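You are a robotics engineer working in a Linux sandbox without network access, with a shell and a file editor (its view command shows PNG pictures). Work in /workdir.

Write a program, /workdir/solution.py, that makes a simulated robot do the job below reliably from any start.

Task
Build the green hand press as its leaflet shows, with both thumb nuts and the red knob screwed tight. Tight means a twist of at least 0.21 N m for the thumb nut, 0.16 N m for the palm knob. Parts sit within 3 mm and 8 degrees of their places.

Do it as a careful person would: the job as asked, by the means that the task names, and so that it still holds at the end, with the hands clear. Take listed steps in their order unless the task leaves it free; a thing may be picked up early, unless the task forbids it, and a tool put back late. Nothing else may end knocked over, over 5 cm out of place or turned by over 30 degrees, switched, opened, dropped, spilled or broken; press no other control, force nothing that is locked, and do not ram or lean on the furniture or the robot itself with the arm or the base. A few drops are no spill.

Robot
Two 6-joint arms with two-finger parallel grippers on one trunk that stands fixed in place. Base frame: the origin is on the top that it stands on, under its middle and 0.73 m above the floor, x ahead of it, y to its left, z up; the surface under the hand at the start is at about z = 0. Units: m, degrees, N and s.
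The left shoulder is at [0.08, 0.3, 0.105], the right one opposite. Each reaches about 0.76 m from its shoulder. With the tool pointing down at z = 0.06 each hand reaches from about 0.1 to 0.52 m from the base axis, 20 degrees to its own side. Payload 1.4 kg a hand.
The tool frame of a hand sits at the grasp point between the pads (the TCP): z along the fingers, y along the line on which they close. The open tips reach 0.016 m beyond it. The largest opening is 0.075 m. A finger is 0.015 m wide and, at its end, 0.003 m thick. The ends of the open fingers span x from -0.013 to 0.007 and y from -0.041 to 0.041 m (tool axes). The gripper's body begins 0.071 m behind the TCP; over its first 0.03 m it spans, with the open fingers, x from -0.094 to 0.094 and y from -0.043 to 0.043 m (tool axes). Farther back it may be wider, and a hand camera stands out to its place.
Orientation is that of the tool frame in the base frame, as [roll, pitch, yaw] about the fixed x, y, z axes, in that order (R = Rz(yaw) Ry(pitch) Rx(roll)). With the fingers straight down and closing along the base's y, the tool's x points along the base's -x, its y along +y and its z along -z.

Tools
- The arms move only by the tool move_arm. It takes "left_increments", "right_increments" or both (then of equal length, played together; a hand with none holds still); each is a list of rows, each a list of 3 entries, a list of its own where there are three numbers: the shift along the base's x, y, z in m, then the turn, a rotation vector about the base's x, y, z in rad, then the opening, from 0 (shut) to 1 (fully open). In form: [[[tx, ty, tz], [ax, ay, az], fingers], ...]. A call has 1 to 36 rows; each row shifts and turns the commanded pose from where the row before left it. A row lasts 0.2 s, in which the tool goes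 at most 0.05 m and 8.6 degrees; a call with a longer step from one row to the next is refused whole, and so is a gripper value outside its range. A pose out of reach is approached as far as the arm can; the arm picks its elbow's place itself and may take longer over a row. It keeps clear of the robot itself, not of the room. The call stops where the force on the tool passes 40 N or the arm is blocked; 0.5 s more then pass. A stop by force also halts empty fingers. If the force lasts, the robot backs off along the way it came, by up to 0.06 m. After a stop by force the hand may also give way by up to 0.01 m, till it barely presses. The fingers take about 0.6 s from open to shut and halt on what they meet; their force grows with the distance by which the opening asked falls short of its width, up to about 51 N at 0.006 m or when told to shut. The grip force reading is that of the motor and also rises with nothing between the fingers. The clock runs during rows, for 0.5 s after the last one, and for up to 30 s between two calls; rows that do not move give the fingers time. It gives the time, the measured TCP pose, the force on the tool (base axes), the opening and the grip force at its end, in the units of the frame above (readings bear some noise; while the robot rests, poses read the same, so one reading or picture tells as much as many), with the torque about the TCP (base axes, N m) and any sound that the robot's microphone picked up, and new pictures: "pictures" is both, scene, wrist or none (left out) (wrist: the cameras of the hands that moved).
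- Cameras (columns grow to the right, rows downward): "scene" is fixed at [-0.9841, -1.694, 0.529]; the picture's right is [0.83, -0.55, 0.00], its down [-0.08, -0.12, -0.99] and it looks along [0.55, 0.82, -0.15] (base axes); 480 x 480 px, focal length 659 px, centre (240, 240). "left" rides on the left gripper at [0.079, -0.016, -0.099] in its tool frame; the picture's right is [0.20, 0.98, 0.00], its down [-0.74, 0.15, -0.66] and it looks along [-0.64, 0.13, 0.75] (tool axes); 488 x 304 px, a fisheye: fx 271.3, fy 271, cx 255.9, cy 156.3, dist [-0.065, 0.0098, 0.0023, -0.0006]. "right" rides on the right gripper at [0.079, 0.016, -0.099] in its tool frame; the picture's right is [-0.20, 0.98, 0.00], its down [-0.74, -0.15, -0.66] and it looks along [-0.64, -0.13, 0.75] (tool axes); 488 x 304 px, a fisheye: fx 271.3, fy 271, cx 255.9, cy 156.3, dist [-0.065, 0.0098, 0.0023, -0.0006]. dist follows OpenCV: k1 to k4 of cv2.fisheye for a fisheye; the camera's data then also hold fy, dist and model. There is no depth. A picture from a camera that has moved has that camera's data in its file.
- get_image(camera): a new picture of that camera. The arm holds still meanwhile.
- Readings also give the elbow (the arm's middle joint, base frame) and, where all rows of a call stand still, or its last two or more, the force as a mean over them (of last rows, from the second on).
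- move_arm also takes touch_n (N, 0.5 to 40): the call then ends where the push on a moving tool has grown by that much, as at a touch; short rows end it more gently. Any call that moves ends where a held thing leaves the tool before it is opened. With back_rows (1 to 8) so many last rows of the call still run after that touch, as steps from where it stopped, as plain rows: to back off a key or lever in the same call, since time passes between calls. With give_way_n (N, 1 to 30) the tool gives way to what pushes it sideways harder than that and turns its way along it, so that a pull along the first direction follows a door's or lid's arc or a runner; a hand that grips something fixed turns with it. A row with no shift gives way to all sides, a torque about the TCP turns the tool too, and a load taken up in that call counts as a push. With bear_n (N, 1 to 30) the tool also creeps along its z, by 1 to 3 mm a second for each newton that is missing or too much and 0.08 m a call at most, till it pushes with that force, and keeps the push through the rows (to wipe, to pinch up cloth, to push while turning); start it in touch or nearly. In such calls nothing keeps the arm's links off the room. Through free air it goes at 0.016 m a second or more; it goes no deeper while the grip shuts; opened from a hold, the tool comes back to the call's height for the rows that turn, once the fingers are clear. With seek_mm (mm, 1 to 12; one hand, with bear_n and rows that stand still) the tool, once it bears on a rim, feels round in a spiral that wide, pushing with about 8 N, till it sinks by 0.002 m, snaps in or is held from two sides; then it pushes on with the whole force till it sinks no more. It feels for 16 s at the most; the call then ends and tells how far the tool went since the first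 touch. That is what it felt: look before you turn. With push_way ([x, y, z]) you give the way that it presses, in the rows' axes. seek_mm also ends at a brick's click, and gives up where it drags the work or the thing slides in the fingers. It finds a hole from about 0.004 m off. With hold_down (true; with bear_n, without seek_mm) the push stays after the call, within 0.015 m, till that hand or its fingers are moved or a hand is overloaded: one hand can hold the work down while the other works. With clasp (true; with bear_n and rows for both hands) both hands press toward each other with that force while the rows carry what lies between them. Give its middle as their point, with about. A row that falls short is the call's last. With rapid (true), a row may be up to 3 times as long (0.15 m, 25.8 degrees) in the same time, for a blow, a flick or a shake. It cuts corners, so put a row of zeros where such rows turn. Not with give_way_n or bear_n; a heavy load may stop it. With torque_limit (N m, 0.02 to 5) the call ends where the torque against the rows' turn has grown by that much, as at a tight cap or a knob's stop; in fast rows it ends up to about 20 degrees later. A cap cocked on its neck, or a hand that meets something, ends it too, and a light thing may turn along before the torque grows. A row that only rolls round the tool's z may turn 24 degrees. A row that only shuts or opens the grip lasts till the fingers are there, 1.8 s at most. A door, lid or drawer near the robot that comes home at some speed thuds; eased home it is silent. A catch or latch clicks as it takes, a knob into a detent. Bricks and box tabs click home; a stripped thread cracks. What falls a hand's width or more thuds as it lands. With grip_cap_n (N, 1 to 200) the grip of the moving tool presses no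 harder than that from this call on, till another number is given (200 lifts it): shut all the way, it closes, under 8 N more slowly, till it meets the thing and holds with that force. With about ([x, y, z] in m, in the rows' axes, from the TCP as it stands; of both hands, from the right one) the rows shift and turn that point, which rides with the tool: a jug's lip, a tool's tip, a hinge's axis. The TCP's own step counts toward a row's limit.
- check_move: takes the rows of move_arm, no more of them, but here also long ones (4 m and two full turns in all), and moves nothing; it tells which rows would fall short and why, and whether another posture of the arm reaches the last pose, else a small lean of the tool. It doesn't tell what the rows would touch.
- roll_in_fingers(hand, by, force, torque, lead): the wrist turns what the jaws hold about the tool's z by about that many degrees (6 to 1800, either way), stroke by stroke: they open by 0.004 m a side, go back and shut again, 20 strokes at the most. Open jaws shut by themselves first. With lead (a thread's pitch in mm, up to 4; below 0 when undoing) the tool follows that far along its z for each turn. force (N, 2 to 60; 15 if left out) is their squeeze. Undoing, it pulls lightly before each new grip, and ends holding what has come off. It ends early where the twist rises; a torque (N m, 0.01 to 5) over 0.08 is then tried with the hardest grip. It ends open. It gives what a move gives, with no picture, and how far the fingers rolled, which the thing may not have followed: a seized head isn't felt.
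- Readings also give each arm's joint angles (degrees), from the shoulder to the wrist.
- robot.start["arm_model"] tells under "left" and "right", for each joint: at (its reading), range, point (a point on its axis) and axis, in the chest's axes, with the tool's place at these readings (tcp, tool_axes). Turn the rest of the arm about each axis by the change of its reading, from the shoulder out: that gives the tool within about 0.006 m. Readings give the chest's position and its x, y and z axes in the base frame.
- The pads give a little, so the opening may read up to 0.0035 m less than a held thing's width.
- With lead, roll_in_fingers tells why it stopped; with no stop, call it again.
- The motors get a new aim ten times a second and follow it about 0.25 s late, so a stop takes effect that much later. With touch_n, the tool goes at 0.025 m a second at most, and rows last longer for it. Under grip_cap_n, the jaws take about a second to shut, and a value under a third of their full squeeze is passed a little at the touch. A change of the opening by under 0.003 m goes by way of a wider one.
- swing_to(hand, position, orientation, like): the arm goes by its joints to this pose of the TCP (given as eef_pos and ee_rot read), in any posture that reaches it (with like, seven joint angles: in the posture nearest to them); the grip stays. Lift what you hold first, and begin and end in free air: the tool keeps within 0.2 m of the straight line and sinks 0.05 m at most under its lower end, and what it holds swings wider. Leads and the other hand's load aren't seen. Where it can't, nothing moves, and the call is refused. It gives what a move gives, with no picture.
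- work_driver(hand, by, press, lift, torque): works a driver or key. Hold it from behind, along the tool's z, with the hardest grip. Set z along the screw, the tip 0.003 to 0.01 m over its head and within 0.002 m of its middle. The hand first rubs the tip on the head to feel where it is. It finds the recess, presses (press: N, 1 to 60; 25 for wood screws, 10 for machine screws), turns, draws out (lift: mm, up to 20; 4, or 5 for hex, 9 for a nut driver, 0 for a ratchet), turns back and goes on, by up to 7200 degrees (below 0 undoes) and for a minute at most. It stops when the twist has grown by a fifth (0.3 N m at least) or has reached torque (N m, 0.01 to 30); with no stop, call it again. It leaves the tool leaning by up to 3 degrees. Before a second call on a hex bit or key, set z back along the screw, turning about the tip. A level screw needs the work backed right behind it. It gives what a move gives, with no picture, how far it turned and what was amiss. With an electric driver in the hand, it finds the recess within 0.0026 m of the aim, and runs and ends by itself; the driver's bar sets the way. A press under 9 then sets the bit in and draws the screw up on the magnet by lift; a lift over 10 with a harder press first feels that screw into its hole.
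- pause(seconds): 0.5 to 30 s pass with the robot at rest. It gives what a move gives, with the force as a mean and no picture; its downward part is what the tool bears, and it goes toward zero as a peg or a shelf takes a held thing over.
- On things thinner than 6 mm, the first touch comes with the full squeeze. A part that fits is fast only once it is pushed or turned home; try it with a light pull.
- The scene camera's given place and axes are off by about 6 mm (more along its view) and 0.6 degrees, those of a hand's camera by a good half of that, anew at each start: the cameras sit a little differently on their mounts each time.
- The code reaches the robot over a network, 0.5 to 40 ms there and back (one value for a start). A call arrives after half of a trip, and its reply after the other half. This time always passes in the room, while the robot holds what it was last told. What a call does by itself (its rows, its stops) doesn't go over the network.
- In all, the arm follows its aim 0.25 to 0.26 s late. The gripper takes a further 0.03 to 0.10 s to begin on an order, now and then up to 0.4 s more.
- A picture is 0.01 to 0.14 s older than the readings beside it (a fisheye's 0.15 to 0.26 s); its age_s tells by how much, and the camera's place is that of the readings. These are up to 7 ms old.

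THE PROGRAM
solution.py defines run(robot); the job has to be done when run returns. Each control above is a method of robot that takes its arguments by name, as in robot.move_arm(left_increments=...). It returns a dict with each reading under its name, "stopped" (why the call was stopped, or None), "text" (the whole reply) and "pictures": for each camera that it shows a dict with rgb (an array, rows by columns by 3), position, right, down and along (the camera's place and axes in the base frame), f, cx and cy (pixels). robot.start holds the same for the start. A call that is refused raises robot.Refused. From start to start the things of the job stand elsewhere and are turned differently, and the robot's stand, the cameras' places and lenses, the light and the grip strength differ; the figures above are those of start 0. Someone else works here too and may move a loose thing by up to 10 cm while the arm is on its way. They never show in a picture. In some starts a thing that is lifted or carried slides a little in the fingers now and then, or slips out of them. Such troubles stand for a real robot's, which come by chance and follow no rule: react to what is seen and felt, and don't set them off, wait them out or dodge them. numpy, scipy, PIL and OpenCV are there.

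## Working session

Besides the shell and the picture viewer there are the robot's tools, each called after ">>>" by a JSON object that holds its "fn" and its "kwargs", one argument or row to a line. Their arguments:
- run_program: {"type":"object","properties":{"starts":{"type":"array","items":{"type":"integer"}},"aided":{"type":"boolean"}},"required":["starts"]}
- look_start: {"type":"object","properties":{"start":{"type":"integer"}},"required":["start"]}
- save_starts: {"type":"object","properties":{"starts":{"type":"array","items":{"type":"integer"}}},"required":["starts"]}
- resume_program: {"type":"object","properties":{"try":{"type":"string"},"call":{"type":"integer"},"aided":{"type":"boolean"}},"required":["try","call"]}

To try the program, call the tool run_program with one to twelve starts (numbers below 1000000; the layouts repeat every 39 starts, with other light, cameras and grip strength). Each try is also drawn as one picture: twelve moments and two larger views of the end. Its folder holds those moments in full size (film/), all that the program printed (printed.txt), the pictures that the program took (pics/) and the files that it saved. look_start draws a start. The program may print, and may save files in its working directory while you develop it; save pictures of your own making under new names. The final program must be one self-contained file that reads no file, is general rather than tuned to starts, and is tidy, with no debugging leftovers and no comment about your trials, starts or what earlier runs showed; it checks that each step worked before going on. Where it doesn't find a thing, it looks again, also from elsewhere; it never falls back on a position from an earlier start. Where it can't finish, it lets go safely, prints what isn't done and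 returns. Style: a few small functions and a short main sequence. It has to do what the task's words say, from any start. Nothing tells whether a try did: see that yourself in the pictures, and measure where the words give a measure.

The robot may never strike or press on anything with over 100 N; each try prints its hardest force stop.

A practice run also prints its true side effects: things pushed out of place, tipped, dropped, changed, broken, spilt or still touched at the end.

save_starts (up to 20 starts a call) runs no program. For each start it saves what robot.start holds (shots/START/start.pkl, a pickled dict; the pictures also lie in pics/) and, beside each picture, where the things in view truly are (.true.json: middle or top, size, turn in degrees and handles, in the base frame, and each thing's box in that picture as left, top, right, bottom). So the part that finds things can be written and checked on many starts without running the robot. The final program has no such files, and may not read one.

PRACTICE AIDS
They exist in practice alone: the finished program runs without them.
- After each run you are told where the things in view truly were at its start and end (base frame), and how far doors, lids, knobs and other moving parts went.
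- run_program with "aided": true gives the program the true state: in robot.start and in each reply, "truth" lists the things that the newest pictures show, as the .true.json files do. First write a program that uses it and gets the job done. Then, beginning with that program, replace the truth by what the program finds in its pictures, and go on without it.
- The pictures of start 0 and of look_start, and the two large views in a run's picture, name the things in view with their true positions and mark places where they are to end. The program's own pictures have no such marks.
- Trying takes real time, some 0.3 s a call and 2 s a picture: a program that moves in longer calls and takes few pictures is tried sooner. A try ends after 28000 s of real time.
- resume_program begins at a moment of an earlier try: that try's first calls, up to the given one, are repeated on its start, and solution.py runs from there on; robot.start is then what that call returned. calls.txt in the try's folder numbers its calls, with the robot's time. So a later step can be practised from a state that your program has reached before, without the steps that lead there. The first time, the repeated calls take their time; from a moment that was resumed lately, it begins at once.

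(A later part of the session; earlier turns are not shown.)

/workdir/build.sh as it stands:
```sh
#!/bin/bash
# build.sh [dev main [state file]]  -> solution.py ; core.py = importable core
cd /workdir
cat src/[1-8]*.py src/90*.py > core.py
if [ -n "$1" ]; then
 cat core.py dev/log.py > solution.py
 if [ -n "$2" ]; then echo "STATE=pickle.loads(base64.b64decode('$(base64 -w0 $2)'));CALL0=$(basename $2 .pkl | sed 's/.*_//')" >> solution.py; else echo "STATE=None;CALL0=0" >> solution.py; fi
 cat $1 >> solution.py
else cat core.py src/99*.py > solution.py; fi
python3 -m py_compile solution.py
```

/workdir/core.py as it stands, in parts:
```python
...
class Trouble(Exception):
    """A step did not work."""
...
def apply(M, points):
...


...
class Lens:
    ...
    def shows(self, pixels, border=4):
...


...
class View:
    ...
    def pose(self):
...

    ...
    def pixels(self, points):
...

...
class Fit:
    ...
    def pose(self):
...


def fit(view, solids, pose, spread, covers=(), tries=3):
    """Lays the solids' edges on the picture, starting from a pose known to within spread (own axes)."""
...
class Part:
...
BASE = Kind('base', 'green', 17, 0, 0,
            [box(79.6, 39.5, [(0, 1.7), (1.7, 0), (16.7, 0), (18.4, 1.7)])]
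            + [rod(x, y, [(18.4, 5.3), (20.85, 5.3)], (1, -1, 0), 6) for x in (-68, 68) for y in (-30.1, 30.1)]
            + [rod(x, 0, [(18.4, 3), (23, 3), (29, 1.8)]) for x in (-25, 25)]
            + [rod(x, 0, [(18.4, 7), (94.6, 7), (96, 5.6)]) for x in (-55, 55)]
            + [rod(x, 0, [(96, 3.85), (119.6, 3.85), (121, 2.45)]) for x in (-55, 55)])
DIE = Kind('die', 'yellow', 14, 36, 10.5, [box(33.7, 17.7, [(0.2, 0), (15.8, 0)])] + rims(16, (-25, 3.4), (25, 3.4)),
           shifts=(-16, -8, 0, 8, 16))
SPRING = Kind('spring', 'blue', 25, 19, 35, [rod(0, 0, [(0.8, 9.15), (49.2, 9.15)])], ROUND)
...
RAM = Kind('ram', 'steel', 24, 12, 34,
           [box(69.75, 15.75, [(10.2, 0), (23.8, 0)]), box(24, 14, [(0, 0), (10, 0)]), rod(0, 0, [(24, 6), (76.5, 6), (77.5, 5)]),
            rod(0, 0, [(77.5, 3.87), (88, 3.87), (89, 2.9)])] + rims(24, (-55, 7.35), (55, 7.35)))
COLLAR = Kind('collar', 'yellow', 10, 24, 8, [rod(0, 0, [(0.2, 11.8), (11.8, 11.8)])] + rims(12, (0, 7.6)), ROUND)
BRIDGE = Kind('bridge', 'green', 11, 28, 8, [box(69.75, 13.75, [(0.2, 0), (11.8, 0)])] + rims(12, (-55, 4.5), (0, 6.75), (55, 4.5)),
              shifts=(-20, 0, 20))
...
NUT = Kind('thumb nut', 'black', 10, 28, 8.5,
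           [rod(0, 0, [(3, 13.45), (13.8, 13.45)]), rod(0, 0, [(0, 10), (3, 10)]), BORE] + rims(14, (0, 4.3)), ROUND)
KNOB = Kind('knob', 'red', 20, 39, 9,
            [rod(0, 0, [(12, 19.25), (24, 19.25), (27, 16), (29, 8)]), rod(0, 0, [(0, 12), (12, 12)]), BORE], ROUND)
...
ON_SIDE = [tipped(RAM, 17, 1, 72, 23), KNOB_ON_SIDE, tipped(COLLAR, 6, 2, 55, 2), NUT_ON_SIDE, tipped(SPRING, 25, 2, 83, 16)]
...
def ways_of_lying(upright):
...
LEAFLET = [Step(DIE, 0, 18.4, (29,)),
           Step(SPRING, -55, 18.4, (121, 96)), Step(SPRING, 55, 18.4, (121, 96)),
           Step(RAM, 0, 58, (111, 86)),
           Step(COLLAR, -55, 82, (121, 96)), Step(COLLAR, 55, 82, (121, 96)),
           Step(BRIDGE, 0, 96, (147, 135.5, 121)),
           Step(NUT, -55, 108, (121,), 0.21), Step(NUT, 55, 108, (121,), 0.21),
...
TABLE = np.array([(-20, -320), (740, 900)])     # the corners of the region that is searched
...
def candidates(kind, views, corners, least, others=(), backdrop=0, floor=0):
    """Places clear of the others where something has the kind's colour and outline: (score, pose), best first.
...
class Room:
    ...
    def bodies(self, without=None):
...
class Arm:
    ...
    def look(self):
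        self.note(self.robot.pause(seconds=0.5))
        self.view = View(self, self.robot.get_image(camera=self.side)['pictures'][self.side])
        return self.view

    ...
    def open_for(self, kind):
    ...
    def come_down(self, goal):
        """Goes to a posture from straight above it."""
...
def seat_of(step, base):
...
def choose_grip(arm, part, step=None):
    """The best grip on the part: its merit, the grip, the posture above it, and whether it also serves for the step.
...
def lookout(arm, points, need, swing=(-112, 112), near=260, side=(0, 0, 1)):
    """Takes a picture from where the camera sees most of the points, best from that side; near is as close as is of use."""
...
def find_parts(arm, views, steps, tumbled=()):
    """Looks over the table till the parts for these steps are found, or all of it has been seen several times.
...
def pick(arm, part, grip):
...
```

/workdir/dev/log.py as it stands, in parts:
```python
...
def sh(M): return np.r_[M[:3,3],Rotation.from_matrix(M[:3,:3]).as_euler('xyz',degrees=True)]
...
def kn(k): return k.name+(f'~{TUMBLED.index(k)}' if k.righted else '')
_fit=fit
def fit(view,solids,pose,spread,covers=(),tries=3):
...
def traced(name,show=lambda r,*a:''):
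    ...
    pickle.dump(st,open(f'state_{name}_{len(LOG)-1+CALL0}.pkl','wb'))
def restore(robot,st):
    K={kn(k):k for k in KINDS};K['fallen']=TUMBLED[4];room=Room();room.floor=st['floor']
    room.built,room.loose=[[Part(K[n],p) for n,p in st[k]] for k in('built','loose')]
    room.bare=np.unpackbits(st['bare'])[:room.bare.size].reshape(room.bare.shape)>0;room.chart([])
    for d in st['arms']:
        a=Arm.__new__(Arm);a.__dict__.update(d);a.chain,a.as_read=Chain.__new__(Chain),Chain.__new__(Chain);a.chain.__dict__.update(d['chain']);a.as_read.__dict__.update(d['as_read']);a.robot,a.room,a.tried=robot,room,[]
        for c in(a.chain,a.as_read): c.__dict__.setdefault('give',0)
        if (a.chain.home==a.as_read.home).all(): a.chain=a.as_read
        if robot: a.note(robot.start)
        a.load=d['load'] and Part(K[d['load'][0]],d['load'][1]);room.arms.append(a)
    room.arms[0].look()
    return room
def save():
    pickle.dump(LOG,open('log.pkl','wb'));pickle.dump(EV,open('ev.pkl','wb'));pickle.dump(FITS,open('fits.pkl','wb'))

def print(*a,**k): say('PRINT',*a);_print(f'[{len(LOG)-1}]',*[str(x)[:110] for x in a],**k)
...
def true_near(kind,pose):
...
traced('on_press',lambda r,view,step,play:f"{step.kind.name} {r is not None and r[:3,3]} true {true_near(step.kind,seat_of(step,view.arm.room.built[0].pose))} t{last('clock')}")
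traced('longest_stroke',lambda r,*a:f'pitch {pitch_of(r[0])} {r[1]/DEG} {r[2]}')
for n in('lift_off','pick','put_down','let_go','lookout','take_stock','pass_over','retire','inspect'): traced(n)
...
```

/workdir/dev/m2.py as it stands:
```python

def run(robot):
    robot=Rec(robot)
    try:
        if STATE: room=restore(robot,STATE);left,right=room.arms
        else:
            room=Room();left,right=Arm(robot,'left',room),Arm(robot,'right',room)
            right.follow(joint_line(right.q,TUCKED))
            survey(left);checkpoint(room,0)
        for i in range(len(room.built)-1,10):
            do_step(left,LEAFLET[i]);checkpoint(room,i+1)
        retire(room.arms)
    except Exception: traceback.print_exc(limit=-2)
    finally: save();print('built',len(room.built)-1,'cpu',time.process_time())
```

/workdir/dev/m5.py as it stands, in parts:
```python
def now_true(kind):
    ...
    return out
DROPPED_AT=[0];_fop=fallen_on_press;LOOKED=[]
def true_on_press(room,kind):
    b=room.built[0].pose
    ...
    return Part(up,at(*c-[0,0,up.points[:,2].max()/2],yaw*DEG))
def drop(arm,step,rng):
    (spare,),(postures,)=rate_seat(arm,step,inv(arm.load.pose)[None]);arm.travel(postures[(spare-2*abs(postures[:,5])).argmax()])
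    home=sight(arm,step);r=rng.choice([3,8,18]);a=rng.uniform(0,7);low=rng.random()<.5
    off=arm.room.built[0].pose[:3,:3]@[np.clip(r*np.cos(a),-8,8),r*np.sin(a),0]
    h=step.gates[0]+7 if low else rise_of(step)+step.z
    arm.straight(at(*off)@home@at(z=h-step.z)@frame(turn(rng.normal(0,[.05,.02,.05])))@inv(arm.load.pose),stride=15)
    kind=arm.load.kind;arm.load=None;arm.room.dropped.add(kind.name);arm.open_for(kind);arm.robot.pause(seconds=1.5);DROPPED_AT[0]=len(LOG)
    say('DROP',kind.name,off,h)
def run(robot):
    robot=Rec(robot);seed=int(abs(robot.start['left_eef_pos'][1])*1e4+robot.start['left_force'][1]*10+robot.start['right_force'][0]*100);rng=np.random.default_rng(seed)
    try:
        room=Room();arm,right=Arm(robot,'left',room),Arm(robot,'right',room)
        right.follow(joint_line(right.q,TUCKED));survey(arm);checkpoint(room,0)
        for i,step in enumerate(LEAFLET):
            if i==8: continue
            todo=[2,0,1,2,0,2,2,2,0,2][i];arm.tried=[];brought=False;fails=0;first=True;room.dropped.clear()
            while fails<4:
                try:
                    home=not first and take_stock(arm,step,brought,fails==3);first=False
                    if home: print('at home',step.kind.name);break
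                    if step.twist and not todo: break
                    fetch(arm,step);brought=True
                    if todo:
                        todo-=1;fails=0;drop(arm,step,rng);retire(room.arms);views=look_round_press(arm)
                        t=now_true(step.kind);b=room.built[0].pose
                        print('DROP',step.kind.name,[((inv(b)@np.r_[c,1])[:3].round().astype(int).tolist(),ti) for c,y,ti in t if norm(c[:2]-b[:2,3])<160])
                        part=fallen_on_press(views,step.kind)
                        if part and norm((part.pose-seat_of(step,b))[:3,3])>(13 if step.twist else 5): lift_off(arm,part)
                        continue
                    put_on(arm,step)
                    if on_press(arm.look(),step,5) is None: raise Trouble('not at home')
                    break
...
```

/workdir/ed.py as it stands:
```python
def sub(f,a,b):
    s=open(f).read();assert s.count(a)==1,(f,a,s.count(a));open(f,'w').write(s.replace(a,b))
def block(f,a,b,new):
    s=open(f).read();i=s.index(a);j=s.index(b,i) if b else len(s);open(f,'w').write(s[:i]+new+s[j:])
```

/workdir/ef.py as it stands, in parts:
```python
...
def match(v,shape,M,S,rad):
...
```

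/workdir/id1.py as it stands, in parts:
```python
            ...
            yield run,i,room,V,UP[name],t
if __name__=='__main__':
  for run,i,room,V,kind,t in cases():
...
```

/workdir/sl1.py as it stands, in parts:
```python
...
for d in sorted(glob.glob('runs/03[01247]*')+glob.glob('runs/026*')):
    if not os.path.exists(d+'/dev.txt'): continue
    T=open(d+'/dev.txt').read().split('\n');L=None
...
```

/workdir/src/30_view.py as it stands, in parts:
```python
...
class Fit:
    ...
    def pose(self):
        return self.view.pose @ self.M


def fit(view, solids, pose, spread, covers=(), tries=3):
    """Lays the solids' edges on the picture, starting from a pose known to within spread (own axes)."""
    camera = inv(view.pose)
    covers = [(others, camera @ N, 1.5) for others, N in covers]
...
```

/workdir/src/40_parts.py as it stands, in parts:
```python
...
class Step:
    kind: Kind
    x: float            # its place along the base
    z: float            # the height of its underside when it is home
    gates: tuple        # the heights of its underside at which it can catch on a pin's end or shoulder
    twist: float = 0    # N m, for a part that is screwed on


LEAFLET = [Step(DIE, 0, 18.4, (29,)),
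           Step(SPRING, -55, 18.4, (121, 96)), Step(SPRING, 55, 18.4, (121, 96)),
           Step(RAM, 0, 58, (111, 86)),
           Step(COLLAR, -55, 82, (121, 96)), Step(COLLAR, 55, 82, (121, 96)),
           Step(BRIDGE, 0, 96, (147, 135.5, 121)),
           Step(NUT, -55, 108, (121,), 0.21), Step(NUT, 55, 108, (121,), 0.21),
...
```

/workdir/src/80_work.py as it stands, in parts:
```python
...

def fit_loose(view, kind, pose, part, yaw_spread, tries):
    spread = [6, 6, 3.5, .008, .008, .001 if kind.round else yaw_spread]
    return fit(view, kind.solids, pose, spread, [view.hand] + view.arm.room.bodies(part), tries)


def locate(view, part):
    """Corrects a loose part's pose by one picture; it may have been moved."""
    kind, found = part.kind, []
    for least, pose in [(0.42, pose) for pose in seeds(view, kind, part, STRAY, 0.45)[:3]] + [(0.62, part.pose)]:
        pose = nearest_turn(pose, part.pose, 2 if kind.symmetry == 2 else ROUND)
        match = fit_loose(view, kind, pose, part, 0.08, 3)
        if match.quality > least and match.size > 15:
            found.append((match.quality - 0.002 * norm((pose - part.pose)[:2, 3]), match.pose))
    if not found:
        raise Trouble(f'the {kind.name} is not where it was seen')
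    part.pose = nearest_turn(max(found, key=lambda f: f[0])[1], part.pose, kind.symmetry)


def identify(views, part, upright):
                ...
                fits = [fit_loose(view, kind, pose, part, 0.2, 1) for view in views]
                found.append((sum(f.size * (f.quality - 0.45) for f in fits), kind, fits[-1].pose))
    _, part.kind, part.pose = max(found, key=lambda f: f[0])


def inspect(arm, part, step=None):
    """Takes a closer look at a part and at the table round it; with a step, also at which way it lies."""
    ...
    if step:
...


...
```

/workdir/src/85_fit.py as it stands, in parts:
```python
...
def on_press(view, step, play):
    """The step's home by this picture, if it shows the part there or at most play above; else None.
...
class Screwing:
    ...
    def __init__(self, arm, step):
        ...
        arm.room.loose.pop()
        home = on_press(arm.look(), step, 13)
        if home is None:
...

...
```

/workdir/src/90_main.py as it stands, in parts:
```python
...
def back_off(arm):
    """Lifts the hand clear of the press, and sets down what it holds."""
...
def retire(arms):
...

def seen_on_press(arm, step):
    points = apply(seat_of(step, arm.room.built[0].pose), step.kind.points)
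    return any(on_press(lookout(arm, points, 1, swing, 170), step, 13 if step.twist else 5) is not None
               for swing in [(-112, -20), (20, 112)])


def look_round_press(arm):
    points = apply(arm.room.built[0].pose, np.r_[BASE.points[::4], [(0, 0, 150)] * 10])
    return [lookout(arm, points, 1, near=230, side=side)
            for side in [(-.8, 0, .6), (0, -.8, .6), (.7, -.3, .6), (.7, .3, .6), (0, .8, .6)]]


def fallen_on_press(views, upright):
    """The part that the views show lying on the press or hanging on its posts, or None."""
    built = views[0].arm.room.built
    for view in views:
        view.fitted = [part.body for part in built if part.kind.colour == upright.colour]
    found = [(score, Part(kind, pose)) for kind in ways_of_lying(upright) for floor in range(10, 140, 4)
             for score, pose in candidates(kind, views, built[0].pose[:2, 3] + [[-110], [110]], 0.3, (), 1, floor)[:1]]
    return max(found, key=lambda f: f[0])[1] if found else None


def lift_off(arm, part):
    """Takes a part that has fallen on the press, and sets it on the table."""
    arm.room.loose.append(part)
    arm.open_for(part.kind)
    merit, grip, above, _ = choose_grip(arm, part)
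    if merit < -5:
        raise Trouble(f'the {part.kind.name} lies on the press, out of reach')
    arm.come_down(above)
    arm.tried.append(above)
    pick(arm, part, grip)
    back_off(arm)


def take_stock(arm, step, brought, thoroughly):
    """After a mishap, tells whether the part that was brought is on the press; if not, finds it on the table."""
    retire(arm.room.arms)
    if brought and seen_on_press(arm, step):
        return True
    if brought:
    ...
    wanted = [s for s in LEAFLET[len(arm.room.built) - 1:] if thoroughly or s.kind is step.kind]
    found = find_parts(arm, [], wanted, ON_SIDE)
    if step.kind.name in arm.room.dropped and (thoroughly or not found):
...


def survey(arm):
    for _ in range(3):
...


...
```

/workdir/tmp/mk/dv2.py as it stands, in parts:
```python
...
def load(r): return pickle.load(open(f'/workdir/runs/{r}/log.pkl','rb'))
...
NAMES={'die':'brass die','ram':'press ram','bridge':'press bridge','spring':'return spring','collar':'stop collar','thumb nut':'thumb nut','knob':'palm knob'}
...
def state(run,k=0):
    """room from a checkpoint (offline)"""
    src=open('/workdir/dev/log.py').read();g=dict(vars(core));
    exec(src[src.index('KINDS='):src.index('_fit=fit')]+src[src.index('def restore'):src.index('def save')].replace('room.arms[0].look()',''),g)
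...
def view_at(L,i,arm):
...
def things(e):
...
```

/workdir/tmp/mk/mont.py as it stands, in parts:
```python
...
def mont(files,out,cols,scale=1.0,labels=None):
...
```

```bash
cd /workdir; export OMP_NUM_THREADS=1; python3 tr.py 038_start103 133 135 | cut -c1-200;python3 tr.py 038_start103 314 320 | cut -c1-200; python3 tr.py 038_start104 106 107 | cut -c1-200; cat > fp1.py <<'E'
from dv2 import *
from core import *
import re,sys
src=open('/workdir/dev/log.py').read();g=dict(vars(core))
exec(src[src.index('KINDS='):src.index('_fit=fit')]+src[src.index('def restore'):src.index('def save')].replace('room.arms[0].look()',''),g)
K={k.name:k for k in(DIE,SPRING,RAM,COLLAR,BRIDGE,NUT,KNOB)}
def cases(pat):
  for d in sorted(glob.glob(f'runs/{pat}*')):
    L=load(d[5:])
    for l in open(d+'/dev.txt'):
        m=re.match(r'\[(\d+)\] ONPRESS (die|spring|ram|collar|bridge|thumb nut|knob)',l)
        if m:
            i=int(m.group(1));room=g['restore'](None,pickle.load(open(f'{d}/state_p_{i}.pkl','rb')))
            idx=[j for j in range(i+1) if L[j]['call']=='get_image'][-5:]
            yield d[5:],i,K[m.group(2)],room,[view_at(L,j,room.arms[0]) for j in idx],re.sub(r'array|\s+',' ',l.split('true')[1])[:50]
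if __name__=='__main__':
  for r,i,up,room,views,t in cases('038'):
    for v in views: v.fitted=[p.body for p in room.built if p.kind.colour==up.colour]
    f=[(s,k,p) for k in ways_of_lying(up) for fl in range(2,140,4) for s,p in candidates(k,views,room.built[0].pose[:2,3]+[[-110],[110]],.2,(),1,fl)[:1]]
    if f:
        s,k,p=max(f,key=lambda f:f[0]);cov=room.bodies()[:len(room.built)]
        fits=[fit(v,k.solids,p,[4,4,4,.15,.15,.001 if k.round else .15],[v.hand]+cov,1) for v in views]
        print(r,i,g['kn'](k),f'{s:.2f}',p[:3,3].round(),'q',np.array([x.quality for x in fits]),f'{sum(x.size*(x.quality-.45) for x in fits):.0f}',t)
    else: print(r,i,up.name,None)
E
python3 fp1.py
```

```text
133 move_ 5 [ -0.1   0.1 -19.4]  t274.8 [288.2 149.7  35.4] [-178.5, 19.3, 83.7] F [-1.0, 0.5, 1.1] T [0.0, -0.01, -0.02] g47.7/0.0 
134 move_ 2 [ 2.7 -0.1 -0.7]  t275.8 [288.9 150.2  35. ] [-178.1, 19.1, 84.0] F [-3.7, 1.5, 5.2] T [-0.02, -0.16, 0.04] g47.7/0.1 
135 move_ 2 [0. 0. 0.] {'grip_cap_n': 200} t277.4 [288.8 150.   35. ] [-178.1, 19.1, 84.0] F [-1.8, 0.0, 4.9] T [-0.02, 0.04, -0.01] g38.7/58.6 
314 move_ 5 [ -0.1   0.1 -19.3]  t665.4 [284.  149.7  42.6] [167.3, 19.9, -101.9] F [1.2, 0.4, 0.9] T [-0.01, 0.01, 0.01] g47.7/0.1 
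315 move_ 2 [ 0.   0.6 -0.6]  t666.3 [284.1 150.4  41.1] [167.3, 19.9, -101.9] F [-0.5, -1.1, -0.1] T [0.03, -0.01, 0.02] g47.7/0.0 
316 move_ 2 [0. 0. 0.] {'grip_cap_n': 200} t667.9 [284.1 150.3  41.1] [167.2, 19.8, -101.9] F [-1.1, -0.3, 1.7] T [0.03, 0.0, -0.01] g37.8/58.7 
317 move_ 6 [ 0.2 -0.7 44. ]  t669.6 [288.4 147.   79.5] [167.8, 19.6, -101.8] F [-0.6, 0.5, -4.1] T [-0.01, 0.01, 0.01] g37.8/59.4 
318 move_ 25 [ 3.3 -2.7 67. ] {'touch_n': 15} t675.2 [288.3 145.4 148.7] [-179.0, 14.1, -98.3] F [0.6, -1.3, -3.7] T [0.01, 0.0, 0.01] g37.8/58.5 
319 move_ 3 [ -1.9 -10.6  19.6]  t676.9 [283.3 139.2 169. ] [-173.1, 9.3, -97.6] F [0.6, -0.8, -2.0] T [0.07, 0.03, 0.03] g37.8/59.3 
320 move_ 14 [ 63.1 213.4  -9.2]  t681.2 [347.6 349.  160.3] [178.7, 23.2, -172.2] F [0.7, -0.7, -0.1] T [-0.01, 0.01, -0.01] g0.0/43.5 stopped in row 14 (left hand): the held thing left the tool;
106 move_ 2 [ 0.3  0.2 -0.1]  t197.8 [343.1 286.1  44.7] [178.3, 25.2, 90.4] F [-0.1, -0.9, 0.8] T [-0.02, 0.02, 0.03] g47.7/0.1 
107 move_ 2 [0. 0. 0.] {'grip_cap_n': 200} t198.9 [342.5 286.1  44.5] [178.6, 25.2, 90.6] F [-3.2, 0.2, 3.0] T [0.05, -0.01, -0.02] g38.2/57.5 
038_start100 95 die 0.98 [322. 197.  18.] q [0.96 0.96 0.97 0.99 0.9 ] 215  [( ([322., 198., 26.]), 102.0, 0)] 
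038_start100 188 die 0.97 [352. 187.  18.] q [1.   0.91 1.   0.99 0.94] 166  [( ([348., 188., 26.]), 90.0, 0)] 
038_start100 291 spring 0.57 [349. 242.  10.] q [0.95 0.93 0.   0.   0.55] 15  [( ([348., 242., 43.]), 82.0, 0)] 
038_start100 337 ram 0.93 [349. 187.  58.] q [0.82 0.9  0.82 0.88 0.91] 409  [( ([348., 188., 103.]), 90.0, 0)] 
038_start100 454 collar~2 0.59 [244. 232. 122.] q [0.39 0.   0.   0.   0.  ] -2  [] 
038_start100 533 collar 0.80 [347. 242.  82.] q [0.87 1.   0.97 0.87 0.78] 58  [( ([347., 243., 88.]), -34.0, 0)] 
038_start100 581 bridge 0.49 [239. 227.   2.] q [0.97 0.   0.99 0.9  0.79] 155  [] 
038_start100 651 bridge None
038_start100 780 thumb nut~3 0.90 [264. 217.  10.] q [0.   0.   0.3  0.24 0.  ] -18  [] 
038_start100 907 knob~1 0.38 [412. 290.  98.] q [0.14 0.   0.   0.   0.3 ] -17  [] 
038_start100 982 knob~1 0.31 [457. 170.  46.] q [0.24 0.24 0.   0.   0.25] -12  [] 
038_start100 1053 knob~1 0.73 [422. 127. 138.] q [0.15 0.54 0.   0.   0.  ] -8  [] 
038_start100 1136 knob None
038_start100 1216 knob None
038_start101 97 die None
038_start101 278 die None
038_start103 126 die 0.82 [288. 146.  18.] q [0.54 0.72 0.51 0.48 0.44] 29  [( ([285., 145., 33.]), 90.0, 24)] 
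038_start103 214 die 0.89 [286. 146.  18.] q [0.77 0.68 0.81 0.65 0.4 ] 81  [( ([284., 144., 33.]), 87.0, 25)] 
038_start103 307 die 0.96 [283. 146.  22.] q [0.83 0.87 0.93 0.98 0.89] 200  [( ([284., 144., 33.]), 88.0, 24)] 
038_start103 386 die 0.38 [386. 238.   2.] q [0.9  0.99 0.69 0.54 0.46] 71  [( ([284., 145., 33.]), 84.0, 25), ( ([288., 142.
038_start104 98 die 0.71 [344. 288.  26.] q [0.65 0.67 0.53 0.65 0.68] 81  [( ([342., 287., 34.]), 89.0, 31)] 
038_start104 183 die 0.84 [341. 288.  18.] q [0.55 0.69 0.8  0.74 0.5 ] 68  [( ([343., 288., 34.]), 90.0, 31)] 
038_start104 286 spring~4 0.81 [419. 328.  10.] q [1.   0.61 0.65 0.61 0.64] 39  [] 
038_start104 353 spring~4 0.70 [419. 328.  14.] q [0.87 0.49 0.61 0.69 0.66] 35  [] 
038_start104 426 spring~4 0.57 [419. 328.  10.] q [0.98 0.82 0.54 0.61 0.77] 35  [] 
038_start104 499 spring~4 0.81 [421. 328.  10.] q [0.91 0.83 0.6  0.78 0.83] 60  [] 
038_start104 572 spring~4 0.73 [421. 325.  14.] q [0.94 0.94 0.78 0.67 0.6 ] 51  [] 
```

```bash
cd /workdir; export OMP_NUM_THREADS=1; cat > cr1.py <<'E'
# cr1.py run:name:lo:hi:n ... -> crops of the truth boxes
import sys
from dv2 import *
from core import *
ims=[];lab=[]
for a in sys.argv[1:]:
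    r,nm,lo,hi,n=a.split(':');L=load(r);arm=state(r,0).arms[0];out=[]
    for i in range(int(lo),min(int(hi),len(L))):
        if L[i]['call']=='get_image' and 'left' in L[i]['o']['pictures']:
            v=view_at(L,i,arm)
            for x in things(L[i]):
                if x['name']==NAMES[nm]:
                    c=np.array(x['centre'])*1000;u=v.pixels(c[None])[0];d=norm(c-v.pose[:3,3])
                    if v.lens.shows(u,25):
                        s=int(271*50/d);out.append((d,cv2.resize(cv2.getRectSubPix(cv2.convertScaleAbs(v.rgb[:,:,::-1],alpha=1.3),(2*s,2*s),tuple(map(float,u))),(300,300),interpolation=cv2.INTER_CUBIC),f'{i} tilt {x["tilt"]}'))
    for d,im,l in sorted(out,key=lambda o:o[0])[:int(n)]: ims.append(im);lab.append(l)
mont(ims,'tmp/a.png',4,1,lab)
E
python3 cr1.py 038_start101:die:0:70:2 038_start101:die:100:340:2 038_start101:bridge:0:340:2 038_start100:bridge:540:660:2
```

```text
(no output)
```

View /workdir/tmp/a.png

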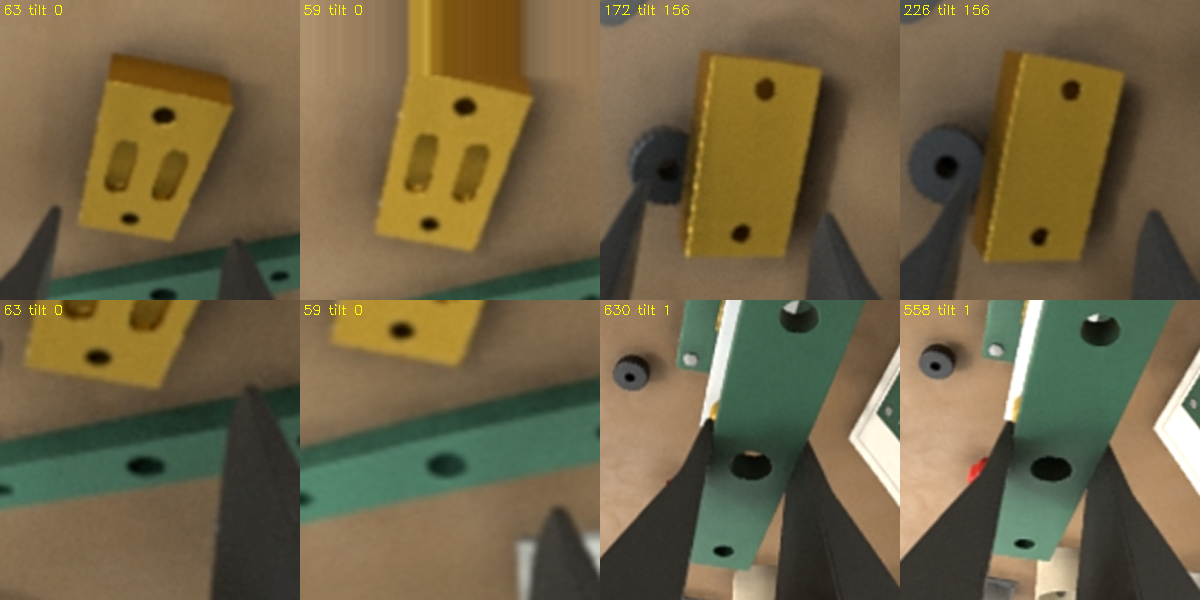

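```bash
cd /workdir; export OMP_NUM_THREADS=1; python3 - <<'E'
from ed import *
block('src/90_main.py','def look_round_press','def lift_off','')
block('src/80_work.py','def fit_loose(','def locate','''def fit_loose(view, kind, pose, part, yaw_spread, tries, tilt_spread=0.008):
    spread = [6, 6, 3.5, tilt_spread, tilt_spread, .001 if kind.round else yaw_spread]
    return fit(view, kind.solids, pose, spread, [view.hand] + view.arm.room.bodies(part), tries)


''')
sub('src/80_work.py','sum(f.size * (f.quality - 0.45) for f in fits), kind','sum(f.evidence for f in fits), kind')
sub('src/30_view.py','''        return self.view.pose @ self.M
''','''        return self.view.pose @ self.M

    @property
    def evidence(self):
        return self.size * (self.quality - 0.45)
''')
sub('src/80_work.py','def inspect(','''def look_round_press(arm, kind):
    """Pictures of the press from all sides, in which only fitted parts of the kind's colour are masked."""
    points = apply(arm.room.built[0].pose, np.r_[BASE.points[::4], [(0, 0, 150)] * 10])
    views = [lookout(arm, points, 1, near=230, side=side)
             for side in [(-.8, 0, .6), (0, -.8, .6), (.7, -.3, .6), (.7, .3, .6), (0, .8, .6)]]
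    for view in views:
        view.fitted = [part.body for part in arm.room.built if part.kind.colour == kind.colour]
    return views


def perched(views, upright, corners, floors):
    """A part that has fallen on other things, if the views show one at one of these heights; else None."""
    known, found = [part.body for part in views[0].arm.room.loose if part.kind.colour == upright.colour], [(20, None)]
    for kind in ways_of_lying(upright):
        places = [place for floor in floors for place in candidates(kind, views, corners, 0.3, known, 1, floor)[:2]]
        for _, pose in sorted(places, key=lambda place: -place[0])[:4]:
            for _ in range(3):
                fits = [fit_loose(view, kind, pose, None, 0.2, 1, 0.2) for view in views]
                pose = max(fits, key=lambda f: f.evidence).pose
            found.append((sum(f.evidence for f in fits), Part(kind, pose)))
    return max(found, key=lambda f: f[0])[1]


def inspect(''')
block('src/90_main.py','''    found = find_parts(arm, [], wanted''','def survey','''    if (not find_parts(arm, views, wanted, ON_SIDE) or thoroughly) and step.kind.name in room.dropped:
        round_press = room.built[0].pose[:2, 3] + [[-110], [110]]
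        part = (perched(look_round_press(arm, step.kind), step.kind, round_press, range(10, 140, 4))
                or perched(views, step.kind, TABLE, (4, 12)))
        if part:
            lift_off(arm, part)
        elif brought and not thoroughly:
            raise Trouble(f'a {step.kind.name} is missing')
    return False


''')
block('src/90_main.py','''    retire(arm.room.arms)
    if brought and seen''','    if (not find_parts','''    room, views = arm.room, []
    retire(room.arms)
    if brought and seen_on_press(arm, step):
        return True
    if brought:
        room.dropped.add(step.kind.name)
    wanted = [s for s in LEAFLET[len(room.built) - 1:] if thoroughly or s.kind is step.kind]
''')
sub('src/90_main.py','"""Takes a part that has fallen on the press, and sets it on the table."""','"""Takes a part that has fallen on other things, and sets it on the table."""')
sub('src/90_main.py','lies on the press, out of reach','has fallen out of reach')
s=open('fp1.py').read();i=s.index("    f=[(s,k,p)")
open('fp1.py','w').write(s[:i]+'''    t0=time.time();p=perched(views,up,room.built[0].pose[:2,3]+[[-110],[110]],range(10,140,4))
    mid=p and apply(p.pose,p.kind.points);mid=p and (mid.min(0)+mid.max(0))/2
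    if p: room.loose.append(p);m,gr,ab,_=choose_grip(room.arms[0],p)
    print(r,i,p and f"{g['kn'](p.kind)} {mid.round()} {sh(p.pose)[3:].round()} merit {m:.0f} roll {np.degrees(np.arcsin((p.pose@gr)[2,1])):.0f}",t,f'{time.time()-t0:.0f}s',flush=True)
''')
sub('fp1.py','import re,sys','import re,sys,time')
E
./build.sh dev/m2.py; timeout 570 python3 fp1.py
```

```text
038_start100 95 die [321. 196.  28.] [  1.  -0. -77.] merit 4 roll 1  [( ([322., 198., 26.]), 102.0, 0)]  12s
038_start100 188 die [348. 186.  29.] [  2.   0. -89.] merit 4 roll 2  [( ([348., 188., 26.]), 90.0, 0)]  10s
038_start100 291 spring [346. 242.  44.] [-0. -3.  0.] merit 8 roll -0  [( ([348., 242., 43.]), 82.0, 0)]  9s
038_start100 337 ram [349. 187. 103.] [  1.  -1. -90.] merit 12 roll -1  [( ([348., 188., 103.]), 90.0, 0)]  29s
038_start100 454 None  []  5s
038_start100 533 collar [348. 241.  90.] [  2.  -0. -10.] merit 4 roll 2  [( ([347., 243., 88.]), -34.0, 0)]  13s
038_start100 581 bridge [238. 225.  13.] [ -1.  -2. -58.] merit 12 roll -1  []  9s
038_start100 651 None  []  4s
038_start100 780 None  []  10s
038_start100 907 None  []  9s
038_start100 982 None  []  8s
038_start100 1053 None  []  8s
038_start100 1136 None  []  7s
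038_start100 1216 None  []  7s
038_start101 97 None  []  3s
038_start101 278 None  []  3s
038_start103 126 die [283. 145.  36.] [ 26.   2. -90.] merit 2 roll 26  [( ([285., 145., 33.]), 90.0, 24)]  12s
038_start103 214 die [287. 143.  35.] [ 24.   1. -94.] merit 1 roll 24  [( ([284., 144., 33.]), 87.0, 25)]  11s
038_start103 307 die [284. 147.  33.] [ 21.   1. -93.] merit 0 roll 21  [( ([284., 144., 33.]), 88.0, 24)]  12s
038_start103 386 die [388. 242.  14.] [-1.  1. 72.] merit 5 roll -1  [( ([284., 145., 33.]), 84.0, 25), ( ([288., 142. 8s
038_start104 98 die [340. 288.  37.] [ 33.   0. -91.] merit 1 roll 33  [( ([342., 287., 34.]), 89.0, 31)]  11s
038_start104 183 die [343. 287.  34.] [ 30.   0. -90.] merit 3 roll 20  [( ([343., 288., 34.]), 90.0, 31)]  11s
038_start104 286 spring~4 [421. 327.  25.] [ 2. -4. -4.] merit 6 roll 2  []  9s
```

```bash
cd /workdir; export OMP_NUM_THREADS=1; python3 - <<'E'
from ed import *
block('src/90_main.py','def seen_on_press','def survey','''def seen_on_press(arm, step):
    points = apply(seat_of(step, arm.room.built[0].pose), step.kind.points)
    return any(on_press(lookout(arm, points, 1, swing, 170), step, step.play) is not None
               for swing in [(-112, -20), (20, 112)])


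def lift_off(arm, part):
    """Takes a part that has fallen on other things, and sets it on the table."""
    arm.room.loose.append(part)
    arm.open_for(part.kind)
    merit, grip, above, _ = choose_grip(arm, part)
    if merit < -5:
        raise Trouble(f'the {part.kind.name} has fallen out of reach')
    arm.come_down(above)
    arm.tried.append(above)
    pick(arm, part, grip)
    back_off(arm)


def take_stock(arm, step, brought, thoroughly):
    """After a mishap, tells whether the part that was brought is in its place; if not, finds where it has got to."""
    room, kind, base, views = arm.room, step.kind, arm.room.built[0].pose, []
    retire(room.arms)
    if brought and seen_on_press(arm, step):
        return True
    if brought:
        room.dropped.add(kind.name)
    wanted = [s for s in LEAFLET[len(room.built) - 1:] if thoroughly or s.kind is kind]
    if (not find_parts(arm, views, wanted, ON_SIDE) or thoroughly) and kind.name in room.dropped:
        part = (perched(look_round_press(arm, kind), kind, base[:2, 3] + [[-110], [110]], range(10, 140, 4))
                or perched(views, kind, TABLE, (4, 12)))
        if part and part.kind is kind and norm((part.pose - seat_of(step, base))[:3, 3]) < step.play:
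            return True
        if part:
            lift_off(arm, part)
        elif brought and not thoroughly:
            raise Trouble(f'a {kind.name} is missing')
    return False


''')
sub('src/40_parts.py','''screwed on

''','''screwed on

    @property
    def play(self):
        """How far from its home the part may be once it has been put on."""
        return 13 if self.twist else 5

''')
sub('src/85_fit.py','on_press(arm.look(), step, 13)','on_press(arm.look(), step, step.play)')
sub('dev/log.py',"traced('longest_stroke'","""traced('perched',lambda r,views,up,*a:f'{up.name} {r and (kn(r.kind),sh(r.pose),true_near(up,r.pose))}')
traced('longest_stroke'""")
s=open('dev/m5.py').read()
s=s[:s.index('DROPPED_AT=[0]')]+'DROPPED_AT=[0]\n'+s[s.index('def drop('):]
s=s.replace("r=rng.choice([3,8,18]);","r=rng.choice([8,18] if step.kind is RAM else [3,8,18]);").replace("low=rng.random()<.5","low=rng.random()<.5 or step.kind is DIE")
s=s.replace("todo=[2,0,1,2,0,2,2,2,0,2][i]","todo=[1,0,1,2,1,2,1,1,0,1][i]")
a=s.index("retire(room.arms);views=");b=s.index("                        continue")
s=s[:a]+"todo_print=True\n"+s[b:]
s=s.replace("first=True;","first=True;todo_print=False;").replace("""                    if home: print""","""                    if todo_print: todo_print=False;b=room.built[0].pose;print('DROP',step.kind.name,[((inv(b)@np.r_[c,1])[:3].round().astype(int).tolist(),ti) for c,y,ti in now_true(step.kind) if norm(c[:2]-b[:2,3])<200][:2])
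                    if home: print""").replace("fails<4","fails<5").replace("fails==3","fails==2")
open('dev/m5.py','w').write(s)
E
./build.sh dev/m5.py; sed -n '/^def run/,$p' dev/m5.py | cut -c1-160
```

```text
def run(robot):
    robot=Rec(robot);seed=int(abs(robot.start['left_eef_pos'][1])*1e4+robot.start['left_force'][1]*10+robot.start['right_force'][0]*100);rng=np.random.default_r
    try:
        room=Room();arm,right=Arm(robot,'left',room),Arm(robot,'right',room)
        right.follow(joint_line(right.q,TUCKED));survey(arm);checkpoint(room,0)
        for i,step in enumerate(LEAFLET):
            if i==8: continue
            todo=[1,0,1,2,1,2,1,1,0,1][i];arm.tried=[];brought=False;fails=0;first=True;todo_print=False;room.dropped.clear()
            while fails<5:
                try:
                    home=not first and take_stock(arm,step,brought,fails==2);first=False
                    if todo_print: todo_print=False;b=room.built[0].pose;print('DROP',step.kind.name,[((inv(b)@np.r_[c,1])[:3].round().astype(int).tolist(),ti) 
                    if home: print('at home',step.kind.name);break
                    if step.twist and not todo: break
                    fetch(arm,step);brought=True
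                    if todo:
                        todo-=1;fails=0;drop(arm,step,rng);todo_print=True
                        continue
                    put_on(arm,step)
                    if on_press(arm.look(),step,5) is None: raise Trouble('not at home')
                    break
                except Trouble as e: print(e);fails+=1;first=False
            else:
                if not step.twist: break
            if not step.twist: room.built.append(Part(step.kind,seat_of(step,room.built[0].pose)));checkpoint(room,i+1)
        retire(room.arms)
    except Exception: traceback.print_exc(limit=-3)
    finally: save()
```

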